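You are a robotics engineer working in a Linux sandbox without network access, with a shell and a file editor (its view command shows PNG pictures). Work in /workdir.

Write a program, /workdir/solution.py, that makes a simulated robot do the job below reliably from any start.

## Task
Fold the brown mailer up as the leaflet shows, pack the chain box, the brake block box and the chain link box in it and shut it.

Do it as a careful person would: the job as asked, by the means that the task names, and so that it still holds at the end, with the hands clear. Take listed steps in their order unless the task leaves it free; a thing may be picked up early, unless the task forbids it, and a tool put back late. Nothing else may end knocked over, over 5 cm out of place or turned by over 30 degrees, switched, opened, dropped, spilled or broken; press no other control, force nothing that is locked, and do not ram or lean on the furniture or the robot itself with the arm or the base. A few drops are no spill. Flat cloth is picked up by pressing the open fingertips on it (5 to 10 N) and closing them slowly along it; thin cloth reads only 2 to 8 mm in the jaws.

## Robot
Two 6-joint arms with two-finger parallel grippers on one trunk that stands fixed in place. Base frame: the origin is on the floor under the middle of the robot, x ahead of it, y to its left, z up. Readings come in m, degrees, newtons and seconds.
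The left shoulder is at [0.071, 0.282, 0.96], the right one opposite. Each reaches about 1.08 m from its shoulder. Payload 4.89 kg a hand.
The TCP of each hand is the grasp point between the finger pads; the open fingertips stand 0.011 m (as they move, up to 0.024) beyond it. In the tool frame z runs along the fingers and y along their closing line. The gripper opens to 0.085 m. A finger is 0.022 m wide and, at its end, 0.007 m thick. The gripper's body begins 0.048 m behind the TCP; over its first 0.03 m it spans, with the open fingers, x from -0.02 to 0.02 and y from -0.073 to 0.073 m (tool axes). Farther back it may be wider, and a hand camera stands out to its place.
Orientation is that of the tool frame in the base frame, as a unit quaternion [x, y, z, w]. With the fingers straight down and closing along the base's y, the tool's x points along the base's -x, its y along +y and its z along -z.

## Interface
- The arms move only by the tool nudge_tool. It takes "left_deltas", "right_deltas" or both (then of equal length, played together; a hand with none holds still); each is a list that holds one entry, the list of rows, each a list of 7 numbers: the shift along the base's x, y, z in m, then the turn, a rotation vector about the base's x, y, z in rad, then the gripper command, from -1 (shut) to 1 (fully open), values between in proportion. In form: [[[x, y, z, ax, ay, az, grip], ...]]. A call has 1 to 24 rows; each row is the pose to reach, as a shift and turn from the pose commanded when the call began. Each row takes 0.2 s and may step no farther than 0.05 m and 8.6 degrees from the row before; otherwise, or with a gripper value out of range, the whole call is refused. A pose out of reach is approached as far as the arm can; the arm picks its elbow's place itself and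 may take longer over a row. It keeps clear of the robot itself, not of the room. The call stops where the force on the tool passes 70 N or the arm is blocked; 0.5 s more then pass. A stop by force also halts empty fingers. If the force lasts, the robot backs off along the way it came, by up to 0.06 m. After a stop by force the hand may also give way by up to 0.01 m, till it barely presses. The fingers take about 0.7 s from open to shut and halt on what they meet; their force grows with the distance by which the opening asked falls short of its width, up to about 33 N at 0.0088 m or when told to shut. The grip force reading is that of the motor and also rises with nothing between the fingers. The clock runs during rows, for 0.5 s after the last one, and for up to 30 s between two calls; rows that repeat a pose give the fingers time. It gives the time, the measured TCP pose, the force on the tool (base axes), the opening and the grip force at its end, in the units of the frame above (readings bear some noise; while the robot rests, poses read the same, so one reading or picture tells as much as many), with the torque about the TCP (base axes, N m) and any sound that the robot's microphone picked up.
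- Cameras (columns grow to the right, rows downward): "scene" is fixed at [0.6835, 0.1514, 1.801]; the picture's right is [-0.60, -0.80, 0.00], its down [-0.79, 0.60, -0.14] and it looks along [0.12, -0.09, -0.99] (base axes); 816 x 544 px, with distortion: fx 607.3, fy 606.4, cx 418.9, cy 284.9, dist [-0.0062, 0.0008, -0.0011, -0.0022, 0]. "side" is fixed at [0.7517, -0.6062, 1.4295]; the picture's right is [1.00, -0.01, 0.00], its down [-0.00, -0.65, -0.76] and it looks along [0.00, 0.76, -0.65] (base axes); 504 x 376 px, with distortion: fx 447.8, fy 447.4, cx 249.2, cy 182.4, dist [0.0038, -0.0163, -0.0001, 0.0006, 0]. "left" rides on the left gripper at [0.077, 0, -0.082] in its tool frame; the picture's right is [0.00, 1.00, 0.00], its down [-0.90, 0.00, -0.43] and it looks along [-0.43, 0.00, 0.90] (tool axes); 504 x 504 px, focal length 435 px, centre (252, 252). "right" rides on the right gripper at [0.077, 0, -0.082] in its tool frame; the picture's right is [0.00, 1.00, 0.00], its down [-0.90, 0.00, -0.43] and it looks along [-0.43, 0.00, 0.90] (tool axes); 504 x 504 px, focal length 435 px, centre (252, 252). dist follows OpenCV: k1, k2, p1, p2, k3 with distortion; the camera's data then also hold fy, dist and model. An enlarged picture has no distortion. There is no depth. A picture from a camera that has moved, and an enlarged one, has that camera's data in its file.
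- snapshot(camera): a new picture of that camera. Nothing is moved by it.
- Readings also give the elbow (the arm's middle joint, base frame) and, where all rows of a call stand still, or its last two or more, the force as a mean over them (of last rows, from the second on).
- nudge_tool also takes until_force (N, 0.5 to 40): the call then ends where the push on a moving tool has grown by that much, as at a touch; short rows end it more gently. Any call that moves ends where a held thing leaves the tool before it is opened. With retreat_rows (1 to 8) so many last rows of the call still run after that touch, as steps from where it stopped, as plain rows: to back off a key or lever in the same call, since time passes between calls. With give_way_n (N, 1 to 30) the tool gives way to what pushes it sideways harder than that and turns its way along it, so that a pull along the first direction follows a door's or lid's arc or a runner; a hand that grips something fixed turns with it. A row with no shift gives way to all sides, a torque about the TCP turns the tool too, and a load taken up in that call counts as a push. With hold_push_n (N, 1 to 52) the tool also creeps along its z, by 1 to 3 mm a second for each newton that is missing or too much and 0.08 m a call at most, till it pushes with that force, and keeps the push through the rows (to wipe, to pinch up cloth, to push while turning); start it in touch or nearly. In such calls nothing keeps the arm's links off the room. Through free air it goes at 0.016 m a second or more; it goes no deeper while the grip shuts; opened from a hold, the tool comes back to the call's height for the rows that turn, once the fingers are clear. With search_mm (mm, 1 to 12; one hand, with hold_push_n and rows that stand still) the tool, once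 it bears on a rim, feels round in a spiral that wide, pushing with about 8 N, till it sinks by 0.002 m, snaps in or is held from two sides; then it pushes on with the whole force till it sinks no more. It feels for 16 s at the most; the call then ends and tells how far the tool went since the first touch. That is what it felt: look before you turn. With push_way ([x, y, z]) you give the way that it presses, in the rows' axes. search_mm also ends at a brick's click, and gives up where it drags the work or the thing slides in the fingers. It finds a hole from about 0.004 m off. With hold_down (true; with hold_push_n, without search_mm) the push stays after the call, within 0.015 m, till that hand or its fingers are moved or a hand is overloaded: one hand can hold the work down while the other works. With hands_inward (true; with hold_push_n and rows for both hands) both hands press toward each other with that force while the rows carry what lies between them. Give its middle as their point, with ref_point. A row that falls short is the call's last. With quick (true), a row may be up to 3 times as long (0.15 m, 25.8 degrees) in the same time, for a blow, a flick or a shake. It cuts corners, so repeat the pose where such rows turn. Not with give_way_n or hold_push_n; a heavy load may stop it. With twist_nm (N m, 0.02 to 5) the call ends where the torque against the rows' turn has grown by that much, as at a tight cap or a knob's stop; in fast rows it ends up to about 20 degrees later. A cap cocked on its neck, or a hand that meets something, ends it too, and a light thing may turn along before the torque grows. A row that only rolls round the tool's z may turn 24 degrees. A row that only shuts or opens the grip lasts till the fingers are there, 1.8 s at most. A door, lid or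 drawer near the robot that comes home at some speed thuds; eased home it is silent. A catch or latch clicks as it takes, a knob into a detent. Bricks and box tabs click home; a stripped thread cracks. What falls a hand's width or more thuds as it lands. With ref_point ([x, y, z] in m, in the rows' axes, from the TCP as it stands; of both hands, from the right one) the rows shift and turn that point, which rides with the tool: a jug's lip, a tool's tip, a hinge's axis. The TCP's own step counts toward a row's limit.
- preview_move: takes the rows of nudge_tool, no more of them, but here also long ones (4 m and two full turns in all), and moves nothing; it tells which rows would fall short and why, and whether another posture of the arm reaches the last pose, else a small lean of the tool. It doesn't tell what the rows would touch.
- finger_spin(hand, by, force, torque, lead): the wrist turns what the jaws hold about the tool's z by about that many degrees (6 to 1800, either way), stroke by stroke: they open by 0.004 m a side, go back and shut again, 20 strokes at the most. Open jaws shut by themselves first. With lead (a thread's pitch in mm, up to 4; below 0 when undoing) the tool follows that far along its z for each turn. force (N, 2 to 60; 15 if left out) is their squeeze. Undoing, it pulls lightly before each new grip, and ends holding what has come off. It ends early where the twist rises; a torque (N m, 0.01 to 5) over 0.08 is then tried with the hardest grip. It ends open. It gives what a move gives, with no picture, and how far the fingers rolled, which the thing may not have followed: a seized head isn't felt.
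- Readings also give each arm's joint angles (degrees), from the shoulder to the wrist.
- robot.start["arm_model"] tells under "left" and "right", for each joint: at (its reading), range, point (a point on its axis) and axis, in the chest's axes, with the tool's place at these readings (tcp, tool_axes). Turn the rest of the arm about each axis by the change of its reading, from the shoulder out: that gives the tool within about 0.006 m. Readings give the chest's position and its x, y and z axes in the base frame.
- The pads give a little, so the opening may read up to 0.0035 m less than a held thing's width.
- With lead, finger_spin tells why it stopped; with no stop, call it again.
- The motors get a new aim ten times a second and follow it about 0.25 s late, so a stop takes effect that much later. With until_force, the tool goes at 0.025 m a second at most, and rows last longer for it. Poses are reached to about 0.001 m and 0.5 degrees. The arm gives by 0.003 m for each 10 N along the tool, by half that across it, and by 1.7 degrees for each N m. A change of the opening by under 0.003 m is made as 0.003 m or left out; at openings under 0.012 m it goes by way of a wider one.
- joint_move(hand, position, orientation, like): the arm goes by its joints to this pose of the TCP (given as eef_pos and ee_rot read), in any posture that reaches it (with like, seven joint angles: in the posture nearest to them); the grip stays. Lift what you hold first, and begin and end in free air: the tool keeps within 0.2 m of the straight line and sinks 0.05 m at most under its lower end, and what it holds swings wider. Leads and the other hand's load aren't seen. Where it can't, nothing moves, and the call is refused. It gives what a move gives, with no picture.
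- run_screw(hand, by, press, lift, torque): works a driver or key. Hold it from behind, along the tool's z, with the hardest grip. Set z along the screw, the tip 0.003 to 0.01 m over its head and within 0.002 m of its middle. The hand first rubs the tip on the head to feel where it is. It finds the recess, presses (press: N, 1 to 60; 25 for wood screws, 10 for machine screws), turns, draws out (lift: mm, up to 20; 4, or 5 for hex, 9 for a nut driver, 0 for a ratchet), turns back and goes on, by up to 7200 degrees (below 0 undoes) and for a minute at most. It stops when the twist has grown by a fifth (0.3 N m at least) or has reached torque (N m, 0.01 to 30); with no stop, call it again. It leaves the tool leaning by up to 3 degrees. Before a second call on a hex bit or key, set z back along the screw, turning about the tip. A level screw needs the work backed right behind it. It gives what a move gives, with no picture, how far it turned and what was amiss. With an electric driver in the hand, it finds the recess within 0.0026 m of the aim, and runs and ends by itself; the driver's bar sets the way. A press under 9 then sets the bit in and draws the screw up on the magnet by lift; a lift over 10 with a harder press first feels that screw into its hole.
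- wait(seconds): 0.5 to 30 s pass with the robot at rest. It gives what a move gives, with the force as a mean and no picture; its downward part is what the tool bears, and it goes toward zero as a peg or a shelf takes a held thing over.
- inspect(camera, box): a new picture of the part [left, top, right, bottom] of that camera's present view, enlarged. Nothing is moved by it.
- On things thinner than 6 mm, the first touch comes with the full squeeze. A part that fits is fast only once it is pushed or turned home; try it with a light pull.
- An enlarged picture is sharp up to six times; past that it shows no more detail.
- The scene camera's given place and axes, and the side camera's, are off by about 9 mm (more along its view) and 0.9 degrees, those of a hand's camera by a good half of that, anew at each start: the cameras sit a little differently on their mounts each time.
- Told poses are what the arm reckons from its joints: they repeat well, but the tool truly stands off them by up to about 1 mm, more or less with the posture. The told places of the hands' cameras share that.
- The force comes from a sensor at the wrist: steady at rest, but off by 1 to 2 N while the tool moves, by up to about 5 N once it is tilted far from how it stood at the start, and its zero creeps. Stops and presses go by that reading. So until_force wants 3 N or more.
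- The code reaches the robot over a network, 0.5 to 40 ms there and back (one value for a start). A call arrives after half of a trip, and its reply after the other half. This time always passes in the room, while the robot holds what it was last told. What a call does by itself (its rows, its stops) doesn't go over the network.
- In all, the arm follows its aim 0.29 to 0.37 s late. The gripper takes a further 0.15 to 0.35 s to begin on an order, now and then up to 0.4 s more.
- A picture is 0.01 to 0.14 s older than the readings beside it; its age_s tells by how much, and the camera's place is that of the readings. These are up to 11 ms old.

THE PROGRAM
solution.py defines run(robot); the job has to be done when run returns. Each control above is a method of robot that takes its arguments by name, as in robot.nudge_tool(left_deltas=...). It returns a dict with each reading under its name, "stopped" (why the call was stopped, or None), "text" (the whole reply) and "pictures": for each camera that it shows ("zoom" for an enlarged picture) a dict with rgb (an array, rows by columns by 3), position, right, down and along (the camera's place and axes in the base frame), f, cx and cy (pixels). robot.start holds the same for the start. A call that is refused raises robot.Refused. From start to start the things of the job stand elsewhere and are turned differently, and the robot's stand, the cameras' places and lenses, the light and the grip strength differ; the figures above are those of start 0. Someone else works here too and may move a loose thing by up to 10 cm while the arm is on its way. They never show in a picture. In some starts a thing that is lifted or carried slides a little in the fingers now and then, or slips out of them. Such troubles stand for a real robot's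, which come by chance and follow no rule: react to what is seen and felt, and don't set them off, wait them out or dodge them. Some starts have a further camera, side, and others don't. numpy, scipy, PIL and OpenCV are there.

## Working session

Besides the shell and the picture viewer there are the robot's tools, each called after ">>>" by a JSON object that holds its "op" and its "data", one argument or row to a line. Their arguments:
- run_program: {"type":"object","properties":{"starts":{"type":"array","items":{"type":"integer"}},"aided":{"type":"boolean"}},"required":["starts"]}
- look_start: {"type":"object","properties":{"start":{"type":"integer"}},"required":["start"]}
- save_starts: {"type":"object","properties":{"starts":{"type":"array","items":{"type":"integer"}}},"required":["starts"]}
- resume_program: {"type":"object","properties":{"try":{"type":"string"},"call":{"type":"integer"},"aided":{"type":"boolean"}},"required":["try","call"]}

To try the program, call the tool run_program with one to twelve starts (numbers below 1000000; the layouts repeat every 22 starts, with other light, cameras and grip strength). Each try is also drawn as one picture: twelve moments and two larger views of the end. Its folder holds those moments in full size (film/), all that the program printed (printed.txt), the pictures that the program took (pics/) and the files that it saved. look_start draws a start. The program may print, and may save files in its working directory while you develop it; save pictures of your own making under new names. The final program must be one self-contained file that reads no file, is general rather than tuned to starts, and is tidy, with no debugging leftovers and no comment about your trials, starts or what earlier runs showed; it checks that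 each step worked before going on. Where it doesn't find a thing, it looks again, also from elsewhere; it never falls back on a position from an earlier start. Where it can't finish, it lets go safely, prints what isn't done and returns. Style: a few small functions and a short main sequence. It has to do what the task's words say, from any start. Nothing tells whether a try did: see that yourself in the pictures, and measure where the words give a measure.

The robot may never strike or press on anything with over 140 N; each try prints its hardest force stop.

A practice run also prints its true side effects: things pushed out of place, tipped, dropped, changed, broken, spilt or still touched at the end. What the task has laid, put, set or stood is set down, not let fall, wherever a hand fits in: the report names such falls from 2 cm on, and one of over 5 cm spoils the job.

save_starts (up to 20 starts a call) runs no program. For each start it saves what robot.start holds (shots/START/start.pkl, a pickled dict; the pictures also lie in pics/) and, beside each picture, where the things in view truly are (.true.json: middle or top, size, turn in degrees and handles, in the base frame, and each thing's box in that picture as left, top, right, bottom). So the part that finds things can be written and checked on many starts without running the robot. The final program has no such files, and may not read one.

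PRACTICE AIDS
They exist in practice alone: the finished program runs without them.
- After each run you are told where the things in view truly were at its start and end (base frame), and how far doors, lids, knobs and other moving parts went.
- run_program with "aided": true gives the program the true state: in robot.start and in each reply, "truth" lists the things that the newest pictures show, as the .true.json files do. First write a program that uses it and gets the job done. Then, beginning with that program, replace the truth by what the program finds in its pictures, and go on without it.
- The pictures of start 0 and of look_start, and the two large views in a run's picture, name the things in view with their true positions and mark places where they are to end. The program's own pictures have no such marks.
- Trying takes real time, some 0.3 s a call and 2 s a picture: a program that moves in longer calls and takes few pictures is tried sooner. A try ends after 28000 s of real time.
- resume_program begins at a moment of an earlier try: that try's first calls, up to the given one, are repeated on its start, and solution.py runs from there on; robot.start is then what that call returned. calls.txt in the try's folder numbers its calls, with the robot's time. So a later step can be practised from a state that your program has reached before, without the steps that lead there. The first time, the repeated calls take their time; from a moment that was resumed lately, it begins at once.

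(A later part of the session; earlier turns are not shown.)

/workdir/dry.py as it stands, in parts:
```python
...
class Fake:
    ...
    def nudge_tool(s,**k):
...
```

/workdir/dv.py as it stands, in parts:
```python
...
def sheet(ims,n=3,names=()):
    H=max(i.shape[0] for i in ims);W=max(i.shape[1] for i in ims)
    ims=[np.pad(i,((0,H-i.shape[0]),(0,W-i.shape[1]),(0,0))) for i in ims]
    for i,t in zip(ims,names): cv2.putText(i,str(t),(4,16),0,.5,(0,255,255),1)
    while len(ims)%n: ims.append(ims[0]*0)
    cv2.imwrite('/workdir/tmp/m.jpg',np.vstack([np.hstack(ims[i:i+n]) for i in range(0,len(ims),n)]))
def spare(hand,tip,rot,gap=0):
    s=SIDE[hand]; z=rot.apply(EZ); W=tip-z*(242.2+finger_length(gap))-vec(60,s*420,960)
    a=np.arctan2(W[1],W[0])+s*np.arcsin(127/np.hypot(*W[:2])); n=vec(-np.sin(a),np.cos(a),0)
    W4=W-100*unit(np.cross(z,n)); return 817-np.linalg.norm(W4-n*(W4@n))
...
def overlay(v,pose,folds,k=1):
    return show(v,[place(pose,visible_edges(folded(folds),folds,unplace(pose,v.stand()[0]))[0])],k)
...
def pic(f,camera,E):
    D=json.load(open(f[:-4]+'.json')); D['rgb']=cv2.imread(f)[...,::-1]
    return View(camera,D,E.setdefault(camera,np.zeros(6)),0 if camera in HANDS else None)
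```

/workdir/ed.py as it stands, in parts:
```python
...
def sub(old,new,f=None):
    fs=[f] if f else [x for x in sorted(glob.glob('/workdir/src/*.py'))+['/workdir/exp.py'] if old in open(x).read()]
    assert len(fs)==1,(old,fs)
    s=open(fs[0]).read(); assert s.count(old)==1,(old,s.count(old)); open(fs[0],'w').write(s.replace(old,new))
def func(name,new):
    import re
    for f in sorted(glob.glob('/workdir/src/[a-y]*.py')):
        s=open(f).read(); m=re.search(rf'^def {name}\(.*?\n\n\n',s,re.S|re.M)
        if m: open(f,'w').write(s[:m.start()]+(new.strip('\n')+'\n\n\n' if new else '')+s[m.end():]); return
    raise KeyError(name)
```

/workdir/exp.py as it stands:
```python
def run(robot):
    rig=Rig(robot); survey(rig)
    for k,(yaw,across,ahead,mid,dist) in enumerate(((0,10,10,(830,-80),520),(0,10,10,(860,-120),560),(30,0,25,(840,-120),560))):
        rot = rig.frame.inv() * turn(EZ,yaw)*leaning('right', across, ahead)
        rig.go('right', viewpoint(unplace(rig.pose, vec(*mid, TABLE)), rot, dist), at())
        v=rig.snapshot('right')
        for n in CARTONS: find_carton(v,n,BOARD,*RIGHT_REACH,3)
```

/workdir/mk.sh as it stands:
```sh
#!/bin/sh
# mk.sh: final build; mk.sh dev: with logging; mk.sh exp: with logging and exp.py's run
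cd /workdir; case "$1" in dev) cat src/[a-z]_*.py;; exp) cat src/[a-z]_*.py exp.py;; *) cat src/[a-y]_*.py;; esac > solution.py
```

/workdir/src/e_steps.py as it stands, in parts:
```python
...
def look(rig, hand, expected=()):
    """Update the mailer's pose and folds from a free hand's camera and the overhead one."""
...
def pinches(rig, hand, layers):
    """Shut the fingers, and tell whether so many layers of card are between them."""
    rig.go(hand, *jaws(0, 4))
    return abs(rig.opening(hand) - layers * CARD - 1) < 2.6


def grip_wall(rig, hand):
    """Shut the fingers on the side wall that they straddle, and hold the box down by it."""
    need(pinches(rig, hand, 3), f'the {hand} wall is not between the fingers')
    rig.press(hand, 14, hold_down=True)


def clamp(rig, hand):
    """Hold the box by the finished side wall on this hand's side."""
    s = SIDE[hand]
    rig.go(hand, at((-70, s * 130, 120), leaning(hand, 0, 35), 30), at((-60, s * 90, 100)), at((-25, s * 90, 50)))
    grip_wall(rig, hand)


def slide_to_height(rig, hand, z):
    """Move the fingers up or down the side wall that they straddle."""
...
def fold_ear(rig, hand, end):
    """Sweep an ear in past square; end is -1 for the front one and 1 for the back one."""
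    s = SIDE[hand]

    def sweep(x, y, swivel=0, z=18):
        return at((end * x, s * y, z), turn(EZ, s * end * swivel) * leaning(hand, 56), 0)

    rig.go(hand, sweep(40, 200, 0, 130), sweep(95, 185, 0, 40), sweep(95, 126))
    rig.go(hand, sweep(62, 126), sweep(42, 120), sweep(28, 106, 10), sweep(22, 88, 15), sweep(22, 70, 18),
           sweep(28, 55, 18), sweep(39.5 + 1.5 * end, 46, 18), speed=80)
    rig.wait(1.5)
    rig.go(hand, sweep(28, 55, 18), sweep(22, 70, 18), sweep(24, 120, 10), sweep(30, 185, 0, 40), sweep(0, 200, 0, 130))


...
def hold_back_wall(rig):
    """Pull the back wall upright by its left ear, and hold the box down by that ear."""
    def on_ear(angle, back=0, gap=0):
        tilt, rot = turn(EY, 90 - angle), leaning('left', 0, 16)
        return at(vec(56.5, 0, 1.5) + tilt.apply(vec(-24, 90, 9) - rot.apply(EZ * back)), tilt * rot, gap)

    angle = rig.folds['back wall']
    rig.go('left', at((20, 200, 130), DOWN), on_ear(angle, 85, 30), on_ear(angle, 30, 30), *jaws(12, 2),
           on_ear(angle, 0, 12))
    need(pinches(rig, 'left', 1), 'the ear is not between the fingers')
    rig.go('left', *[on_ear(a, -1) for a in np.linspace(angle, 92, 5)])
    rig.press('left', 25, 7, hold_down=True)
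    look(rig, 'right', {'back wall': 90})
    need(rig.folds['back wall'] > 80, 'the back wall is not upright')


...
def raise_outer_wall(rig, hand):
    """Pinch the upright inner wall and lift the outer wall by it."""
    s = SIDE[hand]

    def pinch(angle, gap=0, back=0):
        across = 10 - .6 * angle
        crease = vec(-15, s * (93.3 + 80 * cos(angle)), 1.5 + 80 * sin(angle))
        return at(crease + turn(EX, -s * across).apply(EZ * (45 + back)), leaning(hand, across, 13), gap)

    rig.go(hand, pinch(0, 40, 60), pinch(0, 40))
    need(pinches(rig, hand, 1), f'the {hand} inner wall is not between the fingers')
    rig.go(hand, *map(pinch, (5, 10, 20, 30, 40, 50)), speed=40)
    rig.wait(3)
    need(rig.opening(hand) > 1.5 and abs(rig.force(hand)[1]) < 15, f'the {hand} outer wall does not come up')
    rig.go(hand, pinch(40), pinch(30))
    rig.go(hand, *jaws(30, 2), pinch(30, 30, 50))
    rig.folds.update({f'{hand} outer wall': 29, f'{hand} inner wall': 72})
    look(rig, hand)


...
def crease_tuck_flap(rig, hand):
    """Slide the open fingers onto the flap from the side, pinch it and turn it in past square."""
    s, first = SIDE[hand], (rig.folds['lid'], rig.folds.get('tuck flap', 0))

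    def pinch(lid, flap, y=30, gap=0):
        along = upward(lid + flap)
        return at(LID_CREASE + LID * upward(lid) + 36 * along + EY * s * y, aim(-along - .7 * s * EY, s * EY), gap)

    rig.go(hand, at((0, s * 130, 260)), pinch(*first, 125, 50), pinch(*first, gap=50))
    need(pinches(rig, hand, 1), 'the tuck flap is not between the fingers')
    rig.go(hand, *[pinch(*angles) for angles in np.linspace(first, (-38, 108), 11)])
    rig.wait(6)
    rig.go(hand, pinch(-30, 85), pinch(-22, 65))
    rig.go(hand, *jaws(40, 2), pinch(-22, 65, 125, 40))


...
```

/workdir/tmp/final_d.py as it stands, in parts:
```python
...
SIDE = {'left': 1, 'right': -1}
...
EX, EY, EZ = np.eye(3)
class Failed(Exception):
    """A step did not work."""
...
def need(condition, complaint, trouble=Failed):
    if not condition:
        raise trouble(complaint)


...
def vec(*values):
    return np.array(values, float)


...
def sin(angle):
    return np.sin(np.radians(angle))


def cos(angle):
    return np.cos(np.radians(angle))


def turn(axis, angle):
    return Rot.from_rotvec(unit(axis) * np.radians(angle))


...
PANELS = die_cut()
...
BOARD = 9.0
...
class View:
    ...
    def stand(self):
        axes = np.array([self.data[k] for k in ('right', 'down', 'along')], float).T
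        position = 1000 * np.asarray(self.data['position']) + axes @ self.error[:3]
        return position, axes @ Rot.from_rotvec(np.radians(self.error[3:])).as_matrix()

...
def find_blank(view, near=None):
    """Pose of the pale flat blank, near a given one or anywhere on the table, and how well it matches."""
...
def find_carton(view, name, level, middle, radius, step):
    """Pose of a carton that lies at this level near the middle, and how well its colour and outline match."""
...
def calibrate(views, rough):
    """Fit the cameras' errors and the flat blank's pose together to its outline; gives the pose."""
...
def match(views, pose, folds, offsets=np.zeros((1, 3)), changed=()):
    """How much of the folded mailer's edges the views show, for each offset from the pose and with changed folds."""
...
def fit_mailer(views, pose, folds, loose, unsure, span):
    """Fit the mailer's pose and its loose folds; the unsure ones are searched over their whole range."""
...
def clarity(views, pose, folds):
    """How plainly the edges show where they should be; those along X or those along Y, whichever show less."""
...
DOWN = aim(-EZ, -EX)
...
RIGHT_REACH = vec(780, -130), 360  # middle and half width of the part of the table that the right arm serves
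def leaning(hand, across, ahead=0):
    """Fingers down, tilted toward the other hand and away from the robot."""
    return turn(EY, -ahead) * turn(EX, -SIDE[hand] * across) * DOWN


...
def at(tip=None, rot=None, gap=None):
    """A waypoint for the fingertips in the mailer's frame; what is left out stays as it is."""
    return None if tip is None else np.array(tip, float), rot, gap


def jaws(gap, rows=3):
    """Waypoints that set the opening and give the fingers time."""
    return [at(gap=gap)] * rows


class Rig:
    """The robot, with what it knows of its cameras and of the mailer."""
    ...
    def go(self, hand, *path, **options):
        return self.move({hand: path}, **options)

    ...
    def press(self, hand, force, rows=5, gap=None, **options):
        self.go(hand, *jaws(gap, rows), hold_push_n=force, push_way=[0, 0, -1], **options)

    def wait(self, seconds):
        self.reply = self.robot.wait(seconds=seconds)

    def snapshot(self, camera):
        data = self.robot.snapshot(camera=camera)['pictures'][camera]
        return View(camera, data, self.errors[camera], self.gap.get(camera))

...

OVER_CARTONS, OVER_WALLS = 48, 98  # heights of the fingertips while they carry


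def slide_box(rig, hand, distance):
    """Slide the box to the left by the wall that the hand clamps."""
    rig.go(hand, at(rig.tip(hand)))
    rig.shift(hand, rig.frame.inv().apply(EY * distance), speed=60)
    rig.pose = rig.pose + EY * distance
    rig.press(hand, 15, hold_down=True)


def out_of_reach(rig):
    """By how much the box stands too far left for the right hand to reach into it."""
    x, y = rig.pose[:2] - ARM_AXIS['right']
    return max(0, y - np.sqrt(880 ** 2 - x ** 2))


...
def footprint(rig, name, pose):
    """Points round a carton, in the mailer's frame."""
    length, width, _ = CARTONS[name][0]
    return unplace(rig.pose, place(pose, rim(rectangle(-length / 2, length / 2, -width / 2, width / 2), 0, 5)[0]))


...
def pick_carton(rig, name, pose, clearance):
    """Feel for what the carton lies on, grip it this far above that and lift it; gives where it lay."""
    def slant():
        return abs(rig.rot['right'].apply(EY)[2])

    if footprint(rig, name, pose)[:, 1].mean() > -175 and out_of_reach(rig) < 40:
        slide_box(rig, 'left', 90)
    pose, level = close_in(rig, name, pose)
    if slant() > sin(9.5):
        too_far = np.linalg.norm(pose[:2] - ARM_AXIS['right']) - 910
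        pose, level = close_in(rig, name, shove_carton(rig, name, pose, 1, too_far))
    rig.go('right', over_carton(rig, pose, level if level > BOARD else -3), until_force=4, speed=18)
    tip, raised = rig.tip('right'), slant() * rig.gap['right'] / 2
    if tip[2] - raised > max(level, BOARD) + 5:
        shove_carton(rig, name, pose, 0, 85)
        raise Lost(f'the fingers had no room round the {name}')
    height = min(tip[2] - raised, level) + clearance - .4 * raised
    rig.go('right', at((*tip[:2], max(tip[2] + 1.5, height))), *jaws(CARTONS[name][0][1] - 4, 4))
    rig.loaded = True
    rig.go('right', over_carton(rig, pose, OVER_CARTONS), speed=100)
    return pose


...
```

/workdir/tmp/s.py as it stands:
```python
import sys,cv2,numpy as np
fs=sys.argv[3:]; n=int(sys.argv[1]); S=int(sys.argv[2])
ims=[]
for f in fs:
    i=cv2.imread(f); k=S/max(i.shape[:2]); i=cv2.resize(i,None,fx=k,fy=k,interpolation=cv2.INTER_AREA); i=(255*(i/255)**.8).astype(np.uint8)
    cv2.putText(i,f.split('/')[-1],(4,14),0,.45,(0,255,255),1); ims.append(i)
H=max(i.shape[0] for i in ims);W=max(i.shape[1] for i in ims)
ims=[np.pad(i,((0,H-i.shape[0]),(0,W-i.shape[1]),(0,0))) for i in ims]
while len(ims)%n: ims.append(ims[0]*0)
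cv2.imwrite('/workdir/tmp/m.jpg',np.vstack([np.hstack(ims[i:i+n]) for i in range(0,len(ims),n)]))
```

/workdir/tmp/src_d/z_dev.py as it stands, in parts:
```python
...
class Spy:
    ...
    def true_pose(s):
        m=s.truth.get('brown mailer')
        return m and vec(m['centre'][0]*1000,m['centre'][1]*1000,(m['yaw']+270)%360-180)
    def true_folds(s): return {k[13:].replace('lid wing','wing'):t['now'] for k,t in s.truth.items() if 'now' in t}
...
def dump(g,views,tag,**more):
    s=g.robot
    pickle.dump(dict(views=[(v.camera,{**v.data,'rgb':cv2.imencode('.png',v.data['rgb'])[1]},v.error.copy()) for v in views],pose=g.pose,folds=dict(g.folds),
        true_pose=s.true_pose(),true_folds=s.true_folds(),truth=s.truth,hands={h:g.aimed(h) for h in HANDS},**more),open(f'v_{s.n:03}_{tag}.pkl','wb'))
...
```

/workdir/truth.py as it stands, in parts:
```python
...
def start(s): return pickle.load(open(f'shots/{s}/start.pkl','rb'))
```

```bash
cd /workdir && cat > t6.py <<'E'
from dv import *
P='runs/095_start149/pics/'; E={}
def V(n): 
    f=glob.glob(P+f'{n:03}_*.png')[0]; c=f[:-4].split('_')[-1]; return pic(f,'scene' if c=='zoom' else c,E)
pose,sc=find_blank(V(2)); views=[V(n) for n in (3,5,8,10,13,17,19)]
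print(calibrate(views,pose),E)
folds={n:90 for n in PANELS if re.search('wall|ear',n)}; folds['lid']=-16
views=[V(240),V(241)]
pickle.dump(E,open('tmp/E149.pkl','wb'))
for p0 in ((676,207,-1.5),(682,210,0),(670,205,0),(686,209,-1),(679,209,1)):
    p,f=fit_mailer(views,vec(*p0),folds,['lid'],(),25); print(p0,p,f['lid'],clarity(views,p,f),match(views,p,f))
T=vec(676,207,-1.5)
for dx in range(-14,8,2): print(dx,*[np.round([match([v],T+vec(dx,0,y),folds)[0] for y in (-1,0,1,2,3)],0) for v in views])
sheet([overlay(v,T,folds,1.3) for v in views[:1]]+[cv2.resize(overlay(views[1],T,folds),None,fx=.8,fy=.8)],2)
E
python3 t6.py
```

```text
[747.7 270.6  -7.4] {'scene': array([-3.8,  3.8, -0.9,  0.2, -0.2, -0.6]), 'left': array([ -8.9, -10.2,   0. ,  -0.5,   0.2,   0.5]), 'right': array([-1.3, -2. , -1.1, -0.2,  0.1, -0. ])}
(676, 207, -1.5) [672.2 207.    0.8] -16.2 0.3572320427968115 [161.7]
(682, 210, 0) [672.  207.    0.9] -17.2 0.3635370823698648 [163.3]
(670, 205, 0) [672.  207.    0.9] -17.0 0.36414744452465597 [165.2]
(686, 209, -1) [671.7 207.    0.9] -17.2 0.351522174253065 [163.3]
(679, 209, 1) [672. 207.   1.] -17.2 0.35573255772307305 [162.6]
-14 [21. 21. 21. 18. 19.] [-2. -1.  2.  3.  3.]
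-12 [27. 28. 29. 26. 25.] [0. 3. 6. 5. 3.]
-10 [42. 41. 41. 46. 41.] [ 7. 10. 12. 11.  6.]
-8 [52. 60. 60. 59. 64.] [14. 16. 18. 18. 14.]
-6 [52. 68. 81. 89. 88.] [19. 24. 30. 32. 30.]
-4 [ 50.  66.  80.  99. 103.] [22. 26. 38. 55. 49.]
-2 [46. 54. 63. 73. 79.] [20. 29. 40. 38. 42.]
0 [44. 47. 50. 48. 41.] [16. 23. 33. 35. 35.]
2 [38. 37. 42. 36. 34.] [10. 16. 21. 25. 26.]
4 [32. 35. 33. 30. 29.] [ 8. 10. 11. 16. 17.]
6 [25. 30. 27. 26. 25.] [ 7.  7.  9. 14. 17.]
```

View /workdir/tmp/m.jpg

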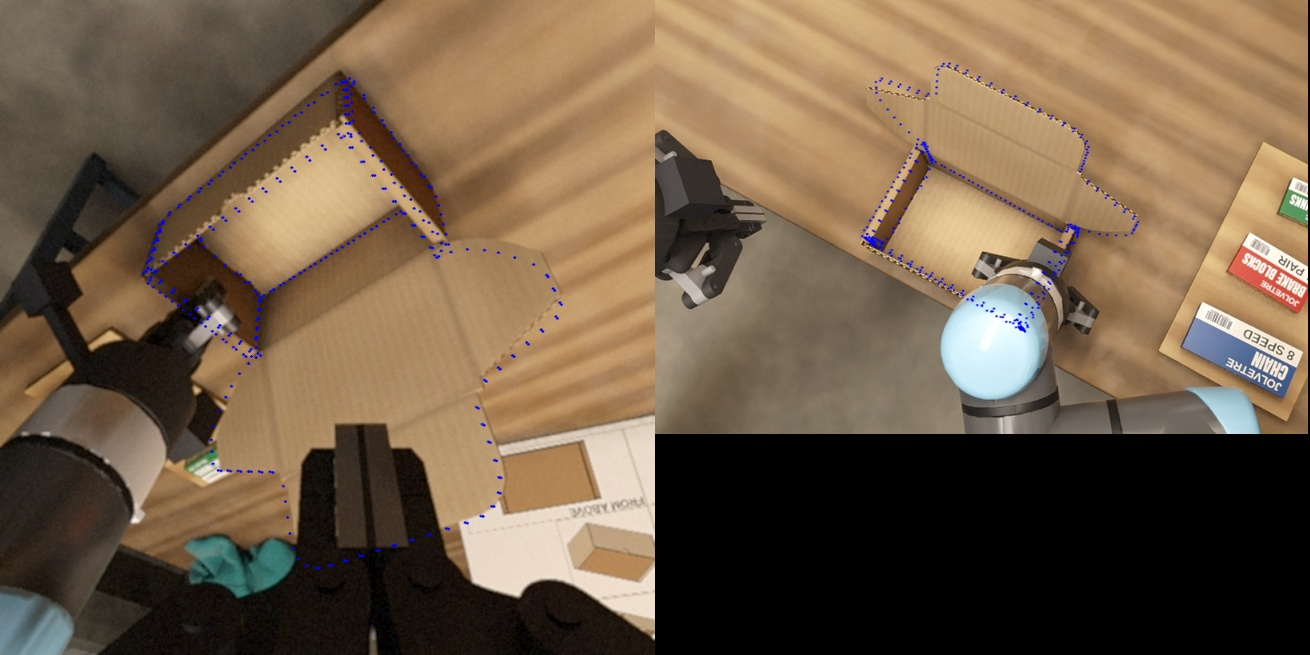

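```bash
cd /workdir && cp tmp/final_d.py solution.py; cat ed.py; ls runs/095_start159/pics | grep -v json | tail -42 | tr '\n' ' '
```

```text
import glob
def sub(old,new,f=None):
    fs=[f] if f else [x for x in sorted(glob.glob('/workdir/src/*.py'))+['/workdir/exp.py'] if old in open(x).read()]
    assert len(fs)==1,(old,fs)
    s=open(fs[0]).read(); assert s.count(old)==1,(old,s.count(old)); open(fs[0],'w').write(s.replace(old,new))
def func(name,new):
    import re
    for f in sorted(glob.glob('/workdir/src/[a-y]*.py')):
        s=open(f).read(); m=re.search(rf'^def {name}\(.*?\n\n\n',s,re.S|re.M)
        if m: open(f,'w').write(s[:m.start()]+(new.strip('\n')+'\n\n\n' if new else '')+s[m.end():]); return
    raise KeyError(name)
218_left.png 219_zoom.png 246_left.png 247_zoom.png 254_right.png 255_zoom.png 257_scene.png 259_right.png 261_right.png 269_scene.png 271_right.png 273_right.png 281_scene.png 283_right.png 285_right.png 293_scene.png 295_right.png 297_right.png 299_right.png 309_right.png 312_scene.png 314_right.png 316_right.png 325_right.png 329_scene.png 331_right.png 333_right.png 342_right.png 346_right.png 347_zoom.png 353_right.png 354_zoom.png 360_left.png 361_zoom.png 370_left.png 371_zoom.png 378_left.png 379_zoom.png 382_right.png 383_zoom.png 396_left.png 397_zoom.png 
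```

```bash
cd /workdir && P=runs/095_start159/pics; python3 tmp/s.py 5 300 $P/{257_scene,259_right,261_right,271_right,273_right,283_right,285_right,295_right,297_right,299_right}.png
```

```text
(no output)
```

View /workdir/tmp/m.jpg

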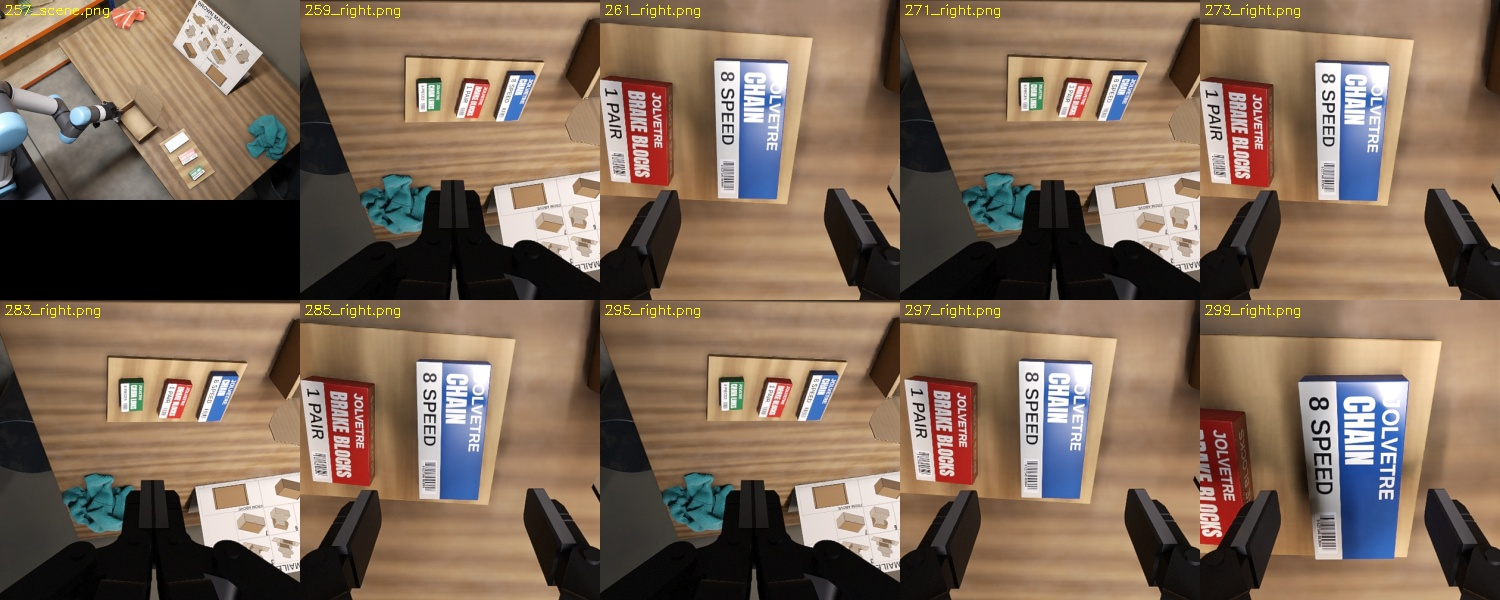

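```bash
cd /workdir && cat > t7.py <<'E'
from dv import *
P='runs/095_start159/pics/'; E={}
def V(n): 
    f=glob.glob(P+f'{n:03}_*.png')[0]; c=f[:-4].split('_')[-1]; return pic(f,'scene' if c=='zoom' else c,E)
ns=sorted(int(f.split('/')[-1][:3]) for f in glob.glob(P+'*.png')); ns=[n for n in ns if n]
pose,sc=find_blank(V(ns[0])); views=[V(n) for n in ns[1:8]]
print(calibrate(views,pose))
p,s=find_carton(V(259),'chain box',BOARD,*RIGHT_REACH,3); print(p,s)
for n in (261,273,285,297,299):
    print(n,V(n).stand()[0],[(l,*find_carton(V(n),'chain box',l,p,60,1.5)) for l in (0,9,18,27)])
E
python3 t7.py; sed -n 215,262p runs/095_start159/calls.txt | awk '{printf "%s %s %s; ",$1,$2,substr($4,1,4)}'
```

```text
[753.8 317.7   6.3]
[773.5   1.5   0. ] 1.3013956546783447
261 [694.5   0.3 952. ] [(0, array([774.5,   1. , 177.5]), 1.291192889213562), (9, array([773. ,   1. , 177.5]), 1.424639344215393), (18, array([768.5,   1. ,   0. ]), 1.2157282829284668), (27, array([759.5,   1. ,   0. ]), 0.9320277571678162)]
273 [692.9   0.1 950.7] [(0, array([777.5,   1. , 177.5]), 1.2985894680023193), (9, array([773. ,   1. , 177.5]), 1.422897219657898), (18, array([768.5,   1. ,   0. ]), 1.2328698635101318), (27, array([759.5,   1. ,   0. ]), 0.9319463968276978)]
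285 [692.3   0.  950.6] [(0, array([777.5,   1. , 177.5]), 1.3082225322723389), (9, array([773. ,   1. , 177.5]), 1.4292112588882446), (18, array([768.5,   1. ,   0. ]), 1.2363253831863403), (27, array([759.5,   1. ,   0. ]), 0.9395712018013)]
297 [692.9  -0.5 952.8] [(0, array([774.5,   1. , 177.5]), 1.298440933227539), (9, array([773. ,   1. , 177.5]), 1.421225905418396), (18, array([768.5,   1. ,   0. ]), 1.2277984619140625), (27, array([759.5,   1. ,   0. ]), 0.9373941421508789)]
299 [692.9   3.  886.8] [(0, array([782. ,   1. , 177.5]), 1.3135689496994019), (9, array([771.5,   1. , 177.5]), 1.423331379890442), (18, array([762.5,   1. ,   0. ]), 1.0319232940673828), (27, array([752.,  -2.,   0.]), 0.8113853931427002)]
215 470.4 snap; 216 470.5 insp; 217 476.0 nudg; 218 476.0 snap; 219 479.3 nudg; 220 479.4 snap; 221 483.5 nudg; 222 483.5 snap; 223 487.1 nudg; 224 489.0 nudg; 225 490.1 nudg; 226 492.4 nudg; 227 493.3 nudg; 228 494.6 nudg; 229 497.9 nudg; 230 497.9 snap; 231 501.2 nudg; 232 501.2 snap; 233 505.3 nudg; 234 505.4 snap; 235 508.8 nudg; 236 510.7 nudg; 237 511.8 nudg; 238 514.0 nudg; 239 514.9 nudg; 240 516.2 nudg; 241 519.5 nudg; 242 519.5 snap; 243 522.9 nudg; 244 522.9 snap; 245 527.0 nudg; 246 527.1 snap; 247 530.7 nudg; 248 532.6 nudg; 249 533.6 nudg; 250 536.1 nudg; 251 537.0 nudg; 252 539.2 nudg; 253 543.4 nudg; 254 543.4 snap; 255 546.7 nudg; 256 546.7 snap; 257 550.8 nudg; 258 550.9 snap; 259 557.8 nudg; 260 557.8 snap; 261 561.2 nudg; 262 564.1 nudg; 
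```

```bash
cd /workdir && cat > solution.py <<'E'
def run(robot):
    f=lambda r:print([l for l in r['text'].split('\n') if not l.startswith(('truth','left','chest'))], r['stopped'])
    f(robot.start)
    r=robot.wait(seconds=2); print(r['right_ft_force'])
    for k in range(3):
        r=robot.nudge_tool(right_deltas=[[[0,0,-.0048*i,0,0,0,.7] for i in range(1,4)]],until_force=5); print(r['right_eef_pos'],r['right_ft_force'],r['stopped'])
E
```

```text
(no output)
```

>>> {"op": "resume_program", "data": {
  "try": "095_start159",
  "call": 223
}}

```text
start 159: the program ran to its end; ended at 493 s after 4 calls; force stops 0; side effects: mailer front is still touched; mailer left side is still touched; mailer left inner is still touched; mailer right dust is still touched; picture: runs/101_start159/film.png
truly, at the start (base frame, m): brown mailer middle [0.755, 0.317, 0.741], turned -84.0 degrees; chain box middle [0.774, 0.001, 0.758], turned -2.0 degrees; brown mailer inside top [0.758, 0.318, 0.743], turned -84.0 degrees; brake block box middle [0.773, -0.088, 0.758], turned -7.0 degrees; chain link box middle [0.758, -0.172, 0.757], turned 0.0 degrees; brown mailer left front ear middle [0.651, 0.422, 0.741], turned to -0.0 degrees (shut 90.0, open 0.0); brown mailer left outer wall middle [0.741, 0.446, 0.741], turned to -0.0 degrees (shut 90.0, open 0.0); brown mailer left wall top middle [0.737, 0.486, 0.741], turned to 0.0 degrees (shut 90.0, open 0.0); brown mailer left inner wall middle [0.732, 0.525, 0.741], turned to 0.0 degrees (shut 90.0, open 0.0); brown mailer front wall middle [0.662, 0.307, 0.741], turned to 0.0 degrees (shut 90.0, open 0.0); brown mailer left back ear middle [0.833, 0.441, 0.741], turned to 0.0 degrees (shut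 90.0, open 0.0); brown mailer back wall middle [0.847, 0.327, 0.741], turned to -0.0 degrees (shut 90.0, open 0.0); brown mailer right front ear middle [0.676, 0.193, 0.741], turned to -0.0 degrees (shut 90.0, open 0.0); brown mailer left lid wing middle [0.926, 0.445, 0.741], turned to 0.0 degrees (shut 90.0, open 0.0); brown mailer right outer wall middle [0.768, 0.188, 0.741], turned to -0.0 degrees (shut 90.0, open 0.0); brown mailer lid middle [0.938, 0.337, 0.741], turned to -0.0 degrees (shut 90.0, open 0.0)
truly, at the end (base frame, m): brown mailer middle [0.678, 0.202, 0.742], turned -87.0 degrees; chain box middle [0.774, 0.001, 0.758], turned -2.0 degrees; brown mailer inside top [0.682, 0.202, 0.743], turned -87.0 degrees; brake block box middle [0.773, -0.088, 0.758], turned -7.0 degrees; chain link box middle [0.758, -0.172, 0.757], turned 0.0 degrees; brown mailer left front ear middle [0.642, 0.29, 0.777], turned to 89.6 degrees (shut 90.0, open 0.0); brown mailer left wall top middle [0.674, 0.291, 0.814], turned to 93.6 degrees (shut 90.0, open 0.0); brown mailer left outer wall middle [0.674, 0.295, 0.778], turned to 90.0 degrees (shut 90.0, open 0.0); brown mailer left inner wall middle [0.674, 0.288, 0.778], turned to 86.7 degrees (shut 90.0, open 0.0); brown mailer left back ear middle [0.704, 0.293, 0.776], turned to 89.6 degrees (shut 90.0, open 0.0); brown mailer right lid wing middle [0.755, 0.096, 0.866], turned to -1.9 degrees (shut 90.0, open 0.0); brown mailer front wall middle [0.621, 0.199, 0.778], turned to 89.0 degrees (shut 90.0, open 0.0); brown mailer left lid wing middle [0.741, 0.314, 0.867], turned to 5.3 degrees (shut 90.0, open 0.0); brown mailer back wall middle [0.734, 0.204, 0.778], turned to 90.7 degrees (shut 90.0, open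 0.0); order board middle [0.768, -0.087, 0.744], turned -4.0 degrees; brown mailer right wall top middle [0.682, 0.112, 0.814], turned to 90.9 degrees (shut 90.0, open 0.0)
truly, parts that move: brown mailer left front ear turns from 90 (shut) to 0 (open) degrees: -0 at the start, -2.6 to 164.4 on the way, 89.6 at the end; brown mailer left outer wall turns from 90 (shut) to 0 (open) degrees: -0 at the start, -0 to 90.4 on the way, 90 at the end; brown mailer left wall top turns from 90 (shut) to 0 (open) degrees: 0 at the start, -0.2 to 95 on the way, 93.6 at the end; brown mailer left inner wall turns from 90 (shut) to 0 (open) degrees: 0 at the start, 0 to 149.1 on the way, 86.7 at the end; brown mailer front wall turns from 90 (shut) to 0 (open) degrees: 0 at the start, -3.9 to 135.9 on the way, 89 at the end; brown mailer left back ear turns from 90 (shut) to 0 (open) degrees: 0 at the start, 0 to 160.9 on the way, 89.6 at the end; brown mailer back wall turns from 90 (shut) to 0 (open) degrees: -0 at the start, -0.7 to 130.1 on the way, 90.7 at the end; brown mailer right front ear turns from 90 (shut) to 0 (open) degrees: -0 at the start, -2.6 to 164.1 on the way, 89.5 at the end
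['time: 487.1', 'right_eef_pos: [0.7747, 0.0016, 0.8629]', 'right_ee_rot: [0.003, 1.0, 0.003, 0.001]', 'right_ft_force: [0.3, 0.2, 1.9]', 'right_torque: [-0.05, 0.03, 0.02]', 'right_opening: 0.0721', 'right_grip_force: 0.1', 'right_joint angles: [21.2, 53.5, 0.0, 52.5, 106.2, 89.7, 21.5]', 'right_elbow: [0.3762, -0.2901, 1.2128]', "right joints allow a turn about the tool's z of: [150.0, -190.0]", "stopped in row 3 (right hand): the force on the tool changed by as much as was asked; the commanded pose now lies on the row's line, as far along as the tool got"] stopped in row 3 (right hand): the force on the tool changed by as much as was asked; the commanded pose now lies on the row's line, as far along as the tool got
[0.2, 0.6, 1.1]
[0.775, 0.0011, 0.8628] [-0.4, -0.2, 1.3] stopped in row 3 (right hand): the force on the tool changed by as much as was asked; the commanded pose now lies on the row's line, as far along as the tool got
[0.7749, 0.0014, 0.8628] [0.9, 0.2, 1.7] stopped in row 3 (right hand): the force on the tool changed by as much as was asked; the commanded pose now lies on the row's line, as far along as the tool got
[0.775, 0.0015, 0.8629] [1.2, -0.2, 1.9] stopped in row 3 (right hand): the force on the tool changed by as much as was asked; the commanded pose now lies on the row's line, as far along as the tool got
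```

```bash
cd /workdir && cp tmp/final_d.py solution.py && cat > t8.py <<'E'
from dv import *
for x in (676,726):
  for o in (0,20,40,60):
    y=-420+np.sqrt(880**2-(x-60)**2)+o
    print(x,o,[round(spare('right',vec(x,y-10,740+z),turn(EZ,yaw)*DOWN,50)) for z in (5,60,98,125) for yaw in (0,)])
E
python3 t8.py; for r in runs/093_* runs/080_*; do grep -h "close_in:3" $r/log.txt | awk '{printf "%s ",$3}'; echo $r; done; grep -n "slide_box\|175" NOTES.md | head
```

```text
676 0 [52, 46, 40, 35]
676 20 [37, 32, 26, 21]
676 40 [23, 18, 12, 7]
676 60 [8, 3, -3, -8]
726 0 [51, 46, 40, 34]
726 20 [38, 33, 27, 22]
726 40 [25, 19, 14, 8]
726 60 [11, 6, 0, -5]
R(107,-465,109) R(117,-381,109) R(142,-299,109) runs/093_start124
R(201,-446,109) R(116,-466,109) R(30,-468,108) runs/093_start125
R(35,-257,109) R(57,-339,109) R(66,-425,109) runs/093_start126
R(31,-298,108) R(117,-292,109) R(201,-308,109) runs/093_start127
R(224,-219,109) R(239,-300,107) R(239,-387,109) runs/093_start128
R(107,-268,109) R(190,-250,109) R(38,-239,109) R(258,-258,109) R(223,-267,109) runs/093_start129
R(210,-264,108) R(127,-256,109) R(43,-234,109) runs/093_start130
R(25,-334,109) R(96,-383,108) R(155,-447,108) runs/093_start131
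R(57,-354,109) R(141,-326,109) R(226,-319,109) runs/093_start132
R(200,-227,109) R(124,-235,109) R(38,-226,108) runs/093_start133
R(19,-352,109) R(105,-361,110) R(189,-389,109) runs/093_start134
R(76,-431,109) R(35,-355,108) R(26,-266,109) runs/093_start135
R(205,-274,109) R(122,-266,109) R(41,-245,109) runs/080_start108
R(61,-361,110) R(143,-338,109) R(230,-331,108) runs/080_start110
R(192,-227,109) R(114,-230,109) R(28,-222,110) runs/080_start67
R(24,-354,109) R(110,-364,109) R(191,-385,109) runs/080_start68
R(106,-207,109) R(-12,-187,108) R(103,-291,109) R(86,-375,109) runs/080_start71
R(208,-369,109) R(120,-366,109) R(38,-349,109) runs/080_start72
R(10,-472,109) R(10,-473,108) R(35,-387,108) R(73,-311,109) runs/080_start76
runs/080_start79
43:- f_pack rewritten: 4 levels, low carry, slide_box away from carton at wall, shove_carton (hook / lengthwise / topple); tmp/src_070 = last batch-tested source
```

```bash
cd /workdir && cat > e1.py <<'E'
from ed import *
func('grip_wall','''
def take_hold(rig, hand, part, layers, *path):
    """Pinch a part of the mailer at the end of the path; after a miss, back out, look and try again."""
    for _ in range(3):
        rig.go(hand, *path)
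        if pinches(rig, hand, layers):
            return
        rig.go(hand, *path[-1:] * 3, *path[::-1])
        look(rig, hand)
    raise Failed(f'the {part} is not between the fingers')


def grip_wall(rig, hand):
    """Shut the fingers on the side wall that they straddle, and hold the box down by it."""
    need(pinches(rig, hand, 3), f'the {hand} wall is not between the fingers')
    rig.press(hand, 14, hold_down=True)
''')
func('clamp','''
def clamp(rig, hand):
    """Hold the box by the finished side wall on this hand's side."""
    s = SIDE[hand]
    take_hold(rig, hand, f'{hand} wall', 3, at((-70, s * 130, 120), leaning(hand, 0, 35), 30),
              at((-53, s * 90, 100)), at((-18, s * 90, 50), gap=30))
    rig.press(hand, 14, hold_down=True)
''')
sub('''    s = SIDE[hand]

    def sweep(x, y, swivel=0, z=18):
        return at((end * x, s * y, z), turn(EZ, s * end * swivel) * leaning(hand, 56), 0)
''','''    s, wall = SIDE[hand], rig.folds['back wall' if end > 0 else 'front wall']

    def sweep(x, y, swivel=0, z=18):
        z = max(z, 8 + (45.5 - x) * cos(wall) / sin(wall))  # the ear of a leaning wall stands off the floor
        return at((end * x, s * y, z), turn(EZ, s * end * swivel) * leaning(hand, 56), 0)
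''')
sub('''    rig.go('left', at((20, 200, 130), DOWN), on_ear(angle, 85, 30), on_ear(angle, 30, 30), *jaws(12, 2),
           on_ear(angle, 0, 12))
    need(pinches(rig, 'left', 1), 'the ear is not between the fingers')
''','''    take_hold(rig, 'left', 'left back ear', 1, at((20, 200, 130), DOWN), on_ear(angle, 85, 30),
              on_ear(angle, 30, 30), *[on_ear(angle, 30, 12)] * 2, on_ear(angle, 0, 12))
''')
sub('''    rig.go(hand, pinch(0, 40, 60), pinch(0, 40))
    need(pinches(rig, hand, 1), f'the {hand} inner wall is not between the fingers')
''','''    take_hold(rig, hand, f'{hand} inner wall', 1, pinch(0, 40, 60), pinch(0, 40))
''')
sub('''    rig.go(hand, at((0, s * 130, 260)), pinch(*first, 125, 50), pinch(*first, gap=50))
    need(pinches(rig, hand, 1), 'the tuck flap is not between the fingers')
''','''    take_hold(rig, hand, 'tuck flap', 1, at((0, s * 130, 260)), pinch(*first, 125, 50), pinch(*first, gap=50))
''')
sub('''    if footprint(rig, name, pose)[:, 1].mean() > -175 and out_of_reach(rig) < 40:
        slide_box(rig, 'left', 90)
''','''    too_near = min(footprint(rig, name, pose)[:, 1].mean() + HAND_ROOM, 130 - out_of_reach(rig))
    if too_near > 15:
        slide_box(rig, 'left', too_near)
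''')
sub('''# heights of the fingertips while they carry
''','''# heights of the fingertips while they carry
HAND_ROOM = 240  # this far beside the box's middle, the open hand clears the lid's wing
''')
E
python3 e1.py && sh mk.sh dev && cat >> solution.py <<'E'

def run(robot):
    robot.start['pictures']={c:robot.snapshot(camera=c)['pictures'][c] for c in ('scene','left','right')}
    rig=Rig(robot); s=rig.robot
    for c in ('scene','left','right'): rig.snapshot(c)
    rig.pose=s.true_pose(); rig.folds=s.true_folds(); rig.bearing={'left'}; rig.gap['left']=0
    fold_ear(rig,'right',1)
    rig.snapshot('scene')
    print(open('log.txt').read())
E
```

```text
(no output)
```

>>> {"op": "resume_program", "data": {
  "try": "095_start148",
  "call": 104,
  "aided": true
}}

```text
start 148: the program ran to its end; ended at 234 s after 11 calls; force stops 0; side effects: mailer is still touched; picture: runs/102_start148/film.png
truly, at the start (base frame, m): brown mailer middle [0.792, 0.215, 0.741], turned -79.0 degrees; chain box middle [0.753, -0.108, 0.758], turned 14.0 degrees; brown mailer inside top [0.796, 0.216, 0.743], turned -79.0 degrees; brake block box middle [0.776, -0.193, 0.758], turned 9.0 degrees; chain link box middle [0.784, -0.278, 0.757], turned 16.0 degrees; brown mailer left front ear middle [0.68, 0.311, 0.741], turned to -0.0 degrees (shut 90.0, open 0.0); brown mailer left wall top middle [0.76, 0.382, 0.741], turned to 0.0 degrees (shut 90.0, open 0.0); brown mailer left inner wall middle [0.753, 0.42, 0.741], turned to 0.0 degrees (shut 90.0, open 0.0); brown mailer left outer wall middle [0.768, 0.343, 0.741], turned to -0.0 degrees (shut 90.0, open 0.0); brown mailer front wall middle [0.7, 0.198, 0.741], turned to 0.0 degrees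 (shut 90.0, open 0.0); brown mailer left back ear middle [0.86, 0.345, 0.741], turned to 0.0 degrees (shut 90.0, open 0.0); order board middle [0.771, -0.194, 0.744], turned 12.0 degrees; brown mailer back wall middle [0.883, 0.232, 0.741], turned to -0.0 degrees (shut 90.0, open 0.0); brown mailer right front ear middle [0.723, 0.085, 0.741], turned to -0.0 degrees (shut 90.0, open 0.0); brown mailer left lid wing middle [0.952, 0.356, 0.741], turned to 0.0 degrees (shut 90.0, open 0.0)
truly, at the end (base frame, m): brown mailer middle [0.722, 0.221, 0.741], turned -87.0 degrees; chain box middle [0.753, -0.108, 0.758], turned 14.0 degrees; brown mailer inside top [0.726, 0.221, 0.743], turned -87.0 degrees; brake block box middle [0.776, -0.193, 0.758], turned 9.0 degrees; chain link box middle [0.784, -0.278, 0.757], turned 16.0 degrees; brown mailer front wall middle [0.655, 0.218, 0.776], turned to 73.5 degrees (shut 90.0, open 0.0); brown mailer back wall middle [0.803, 0.224, 0.768], turned to 47.1 degrees (shut 90.0, open 0.0); brown mailer left front ear middle [0.676, 0.308, 0.782], turned to 91.6 degrees (shut 90.0, open 0.0); brown mailer left back ear middle [0.78, 0.313, 0.784], turned to 89.5 degrees (shut 90.0, open 0.0); brown mailer right front ear middle [0.684, 0.129, 0.782], turned to 91.0 degrees (shut 90.0, open 0.0); brown mailer left outer wall middle [0.716, 0.351, 0.742], turned to 0.1 degrees (shut 90.0, open 0.0); brown mailer right back ear middle [0.788, 0.13, 0.784], turned to 82.4 degrees (shut 90.0, open 0.0); brown mailer right inner wall middle [0.731, 0.012, 0.742], turned to -0.0 degrees (shut 90.0, open 0.0); brown mailer right outer wall middle [0.728, 0.091, 0.742], turned to 0.0 degrees (shut 90.0, open 0.0); brown mailer right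 wall top middle [0.73, 0.051, 0.742], turned to 0.0 degrees (shut 90.0, open 0.0); brown mailer lid middle [0.865, 0.227, 0.835], turned to 0.2 degrees (shut 90.0, open 0.0)
truly, parts that move: brown mailer left front ear turns from 90 (shut) to 0 (open) degrees: -0 at the start, -0 to 91.7 on the way, 91.6 at the end; brown mailer left wall top turns from 90 (shut) to 0 (open) degrees: 0 at the start, 0 to 1.4 on the way, 1.3 at the end; brown mailer left inner wall turns from 90 (shut) to 0 (open) degrees: 0 at the start, 0 to 88.6 on the way, 88.6 at the end; brown mailer left outer wall turns from 90 (shut) to 0 (open) degrees: -0 at the start, -0 to 0.1 on the way, 0.1 at the end; brown mailer front wall turns from 90 (shut) to 0 (open) degrees: 0 at the start, 0 to 73.5 on the way, 73.5 at the end; brown mailer left back ear turns from 90 (shut) to 0 (open) degrees: 0 at the start, 0 to 89.7 on the way, 89.5 at the end; brown mailer back wall turns from 90 (shut) to 0 (open) degrees: -0 at the start, -0 to 47.1 on the way, 47.1 at the end; brown mailer right front ear turns from 90 (shut) to 0 (open) degrees: -0 at the start, -0 to 91.1 on the way, 91 at the end
1 run:3 snap scene M=722,213,-2 bw=46 fw=74 lbe=90 lfe=92 liw=89 lwt=1 rfe=91
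2 run:3 snap left
3 run:3 snap right
4 fold_ear:8 R(100,-134,22) F(11,-21,11) M=-1,5,3 bw=47 rbe=-3
5 fold_ear:9 R(41,-46,18) F(1,-3,4) M=0,8,5 rbe=150
6 fold_ear:11 wait 
7 fold_ear:12 R(0,-200,129) F(2,-2,3) rbe=82
8 run:6 snap scene
```

```bash
cd /workdir && tail -9 solution.py > tmp/tail.py && python3 - <<'E'
from ed import *
sub('sweep(95, 185, 0, 40), sweep(95, 126))','sweep(behind, 185, 0, 40), sweep(behind, 126))')
sub('''    s, wall = SIDE[hand], rig.folds['back wall' if end > 0 else 'front wall']
''','''    s, wall = SIDE[hand], rig.folds['back wall' if end > 0 else 'front wall']
    lean = cos(wall) / sin(wall)
    behind = 82 + 38 * lean
''')
sub('(45.5 - x) * cos(wall) / sin(wall))','(45.5 - x) * lean)')
E
sh mk.sh dev; cat tmp/tail.py >> solution.py; tail -10 solution.py
```

```text
    p=_se(rig,name); say(f"  search {short(name)}",_err(name,p)); return p

def run(robot):
    robot.start['pictures']={c:robot.snapshot(camera=c)['pictures'][c] for c in ('scene','left','right')}
    rig=Rig(robot); s=rig.robot
    for c in ('scene','left','right'): rig.snapshot(c)
    rig.pose=s.true_pose(); rig.folds=s.true_folds(); rig.bearing={'left'}; rig.gap['left']=0
    fold_ear(rig,'right',1)
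    rig.snapshot('scene')
    print(open('log.txt').read())
```

>>> {"op": "resume_program", "data": {
  "try": "095_start148",
  "call": 104,
  "aided": true
}}

```text
start 148: the program ran to its end; ended at 236 s after 11 calls; force stops 0; side effects: mailer is still touched; picture: runs/103_start148/film.png
truly, at the start (base frame, m): brown mailer middle [0.792, 0.215, 0.741], turned -79.0 degrees; chain box middle [0.753, -0.108, 0.758], turned 14.0 degrees; brown mailer inside top [0.796, 0.216, 0.743], turned -79.0 degrees; brake block box middle [0.776, -0.193, 0.758], turned 9.0 degrees; chain link box middle [0.784, -0.278, 0.757], turned 16.0 degrees; brown mailer left front ear middle [0.68, 0.311, 0.741], turned to -0.0 degrees (shut 90.0, open 0.0); brown mailer left wall top middle [0.76, 0.382, 0.741], turned to 0.0 degrees (shut 90.0, open 0.0); brown mailer left inner wall middle [0.753, 0.42, 0.741], turned to 0.0 degrees (shut 90.0, open 0.0); brown mailer left outer wall middle [0.768, 0.343, 0.741], turned to -0.0 degrees (shut 90.0, open 0.0); brown mailer front wall middle [0.7, 0.198, 0.741], turned to 0.0 degrees (shut 90.0, open 0.0); brown mailer left back ear middle [0.86, 0.345, 0.741], turned to 0.0 degrees (shut 90.0, open 0.0); order board middle [0.771, -0.194, 0.744], turned 12.0 degrees; brown mailer back wall middle [0.883, 0.232, 0.741], turned to -0.0 degrees (shut 90.0, open 0.0); brown mailer right front ear middle [0.723, 0.085, 0.741], turned to -0.0 degrees (shut 90.0, open 0.0); brown mailer left lid wing middle [0.952, 0.356, 0.741], turned to 0.0 degrees (shut 90.0, open 0.0)
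truly, at the end (base frame, m): brown mailer middle [0.722, 0.213, 0.741], turned -92.0 degrees; chain box middle [0.753, -0.108, 0.758], turned 14.0 degrees; brown mailer inside top [0.726, 0.213, 0.743], turned -92.0 degrees; brake block box middle [0.776, -0.193, 0.758], turned 9.0 degrees; chain link box middle [0.784, -0.278, 0.757], turned 16.0 degrees; brown mailer front wall middle [0.655, 0.215, 0.776], turned to 73.5 degrees (shut 90.0, open 0.0); brown mailer back wall middle [0.799, 0.211, 0.772], turned to 56.0 degrees (shut 90.0, open 0.0); brown mailer left front ear middle [0.682, 0.303, 0.782], turned to 91.7 degrees (shut 90.0, open 0.0); brown mailer left back ear middle [0.78, 0.301, 0.785], turned to 89.7 degrees (shut 90.0, open 0.0); brown mailer left outer wall middle [0.726, 0.343, 0.742], turned to 0.0 degrees (shut 90.0, open 0.0); brown mailer right front ear middle [0.677, 0.124, 0.782], turned to 91.1 degrees (shut 90.0, open 0.0); brown mailer right back ear middle [0.775, 0.122, 0.785], turned to 92.1 degrees (shut 90.0, open 0.0); brown mailer right inner wall middle [0.716, 0.004, 0.742], turned to -0.0 degrees (shut 90.0, open 0.0); brown mailer right outer wall middle [0.719, 0.083, 0.741], turned to 0.0 degrees (shut 90.0, open 0.0); brown mailer right wall top middle [0.718, 0.043, 0.741], turned to 0.0 degrees (shut 90.0, open 0.0); brown mailer lid middle [0.85, 0.209, 0.848], turned to 0.3 degrees (shut 90.0, open 0.0)
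truly, parts that move: brown mailer left front ear turns from 90 (shut) to 0 (open) degrees: -0 at the start, -0 to 91.7 on the way, 91.7 at the end; brown mailer left wall top turns from 90 (shut) to 0 (open) degrees: 0 at the start, 0 to 1.4 on the way, 1.4 at the end; brown mailer left inner wall turns from 90 (shut) to 0 (open) degrees: 0 at the start, 0 to 88.6 on the way, 88.6 at the end; brown mailer left outer wall turns from 90 (shut) to 0 (open) degrees: -0 at the start, -0 to -0 on the way, 0 at the end; brown mailer front wall turns from 90 (shut) to 0 (open) degrees: 0 at the start, 0 to 73.5 on the way, 73.5 at the end; brown mailer left back ear turns from 90 (shut) to 0 (open) degrees: 0 at the start, 0 to 89.7 on the way, 89.7 at the end; brown mailer back wall turns from 90 (shut) to 0 (open) degrees: -0 at the start, -0 to 56.8 on the way, 56 at the end; brown mailer right front ear turns from 90 (shut) to 0 (open) degrees: -0 at the start, -0 to 91.1 on the way, 91.1 at the end
1 run:3 snap scene M=722,213,-2 bw=46 fw=74 lbe=90 lfe=92 liw=89 lwt=1 rfe=91
2 run:3 snap left
3 run:3 snap right
4 fold_ear:10 R(118,-126,18) F(2,-2,3) M=0,0,0
5 fold_ear:11 R(41,-46,18) F(1,-3,4) bw=57 rbe=164
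6 fold_ear:13 wait 
7 fold_ear:14 R(0,-200,130) F(3,-2,3) bw=56 rbe=92
8 run:6 snap scene
```

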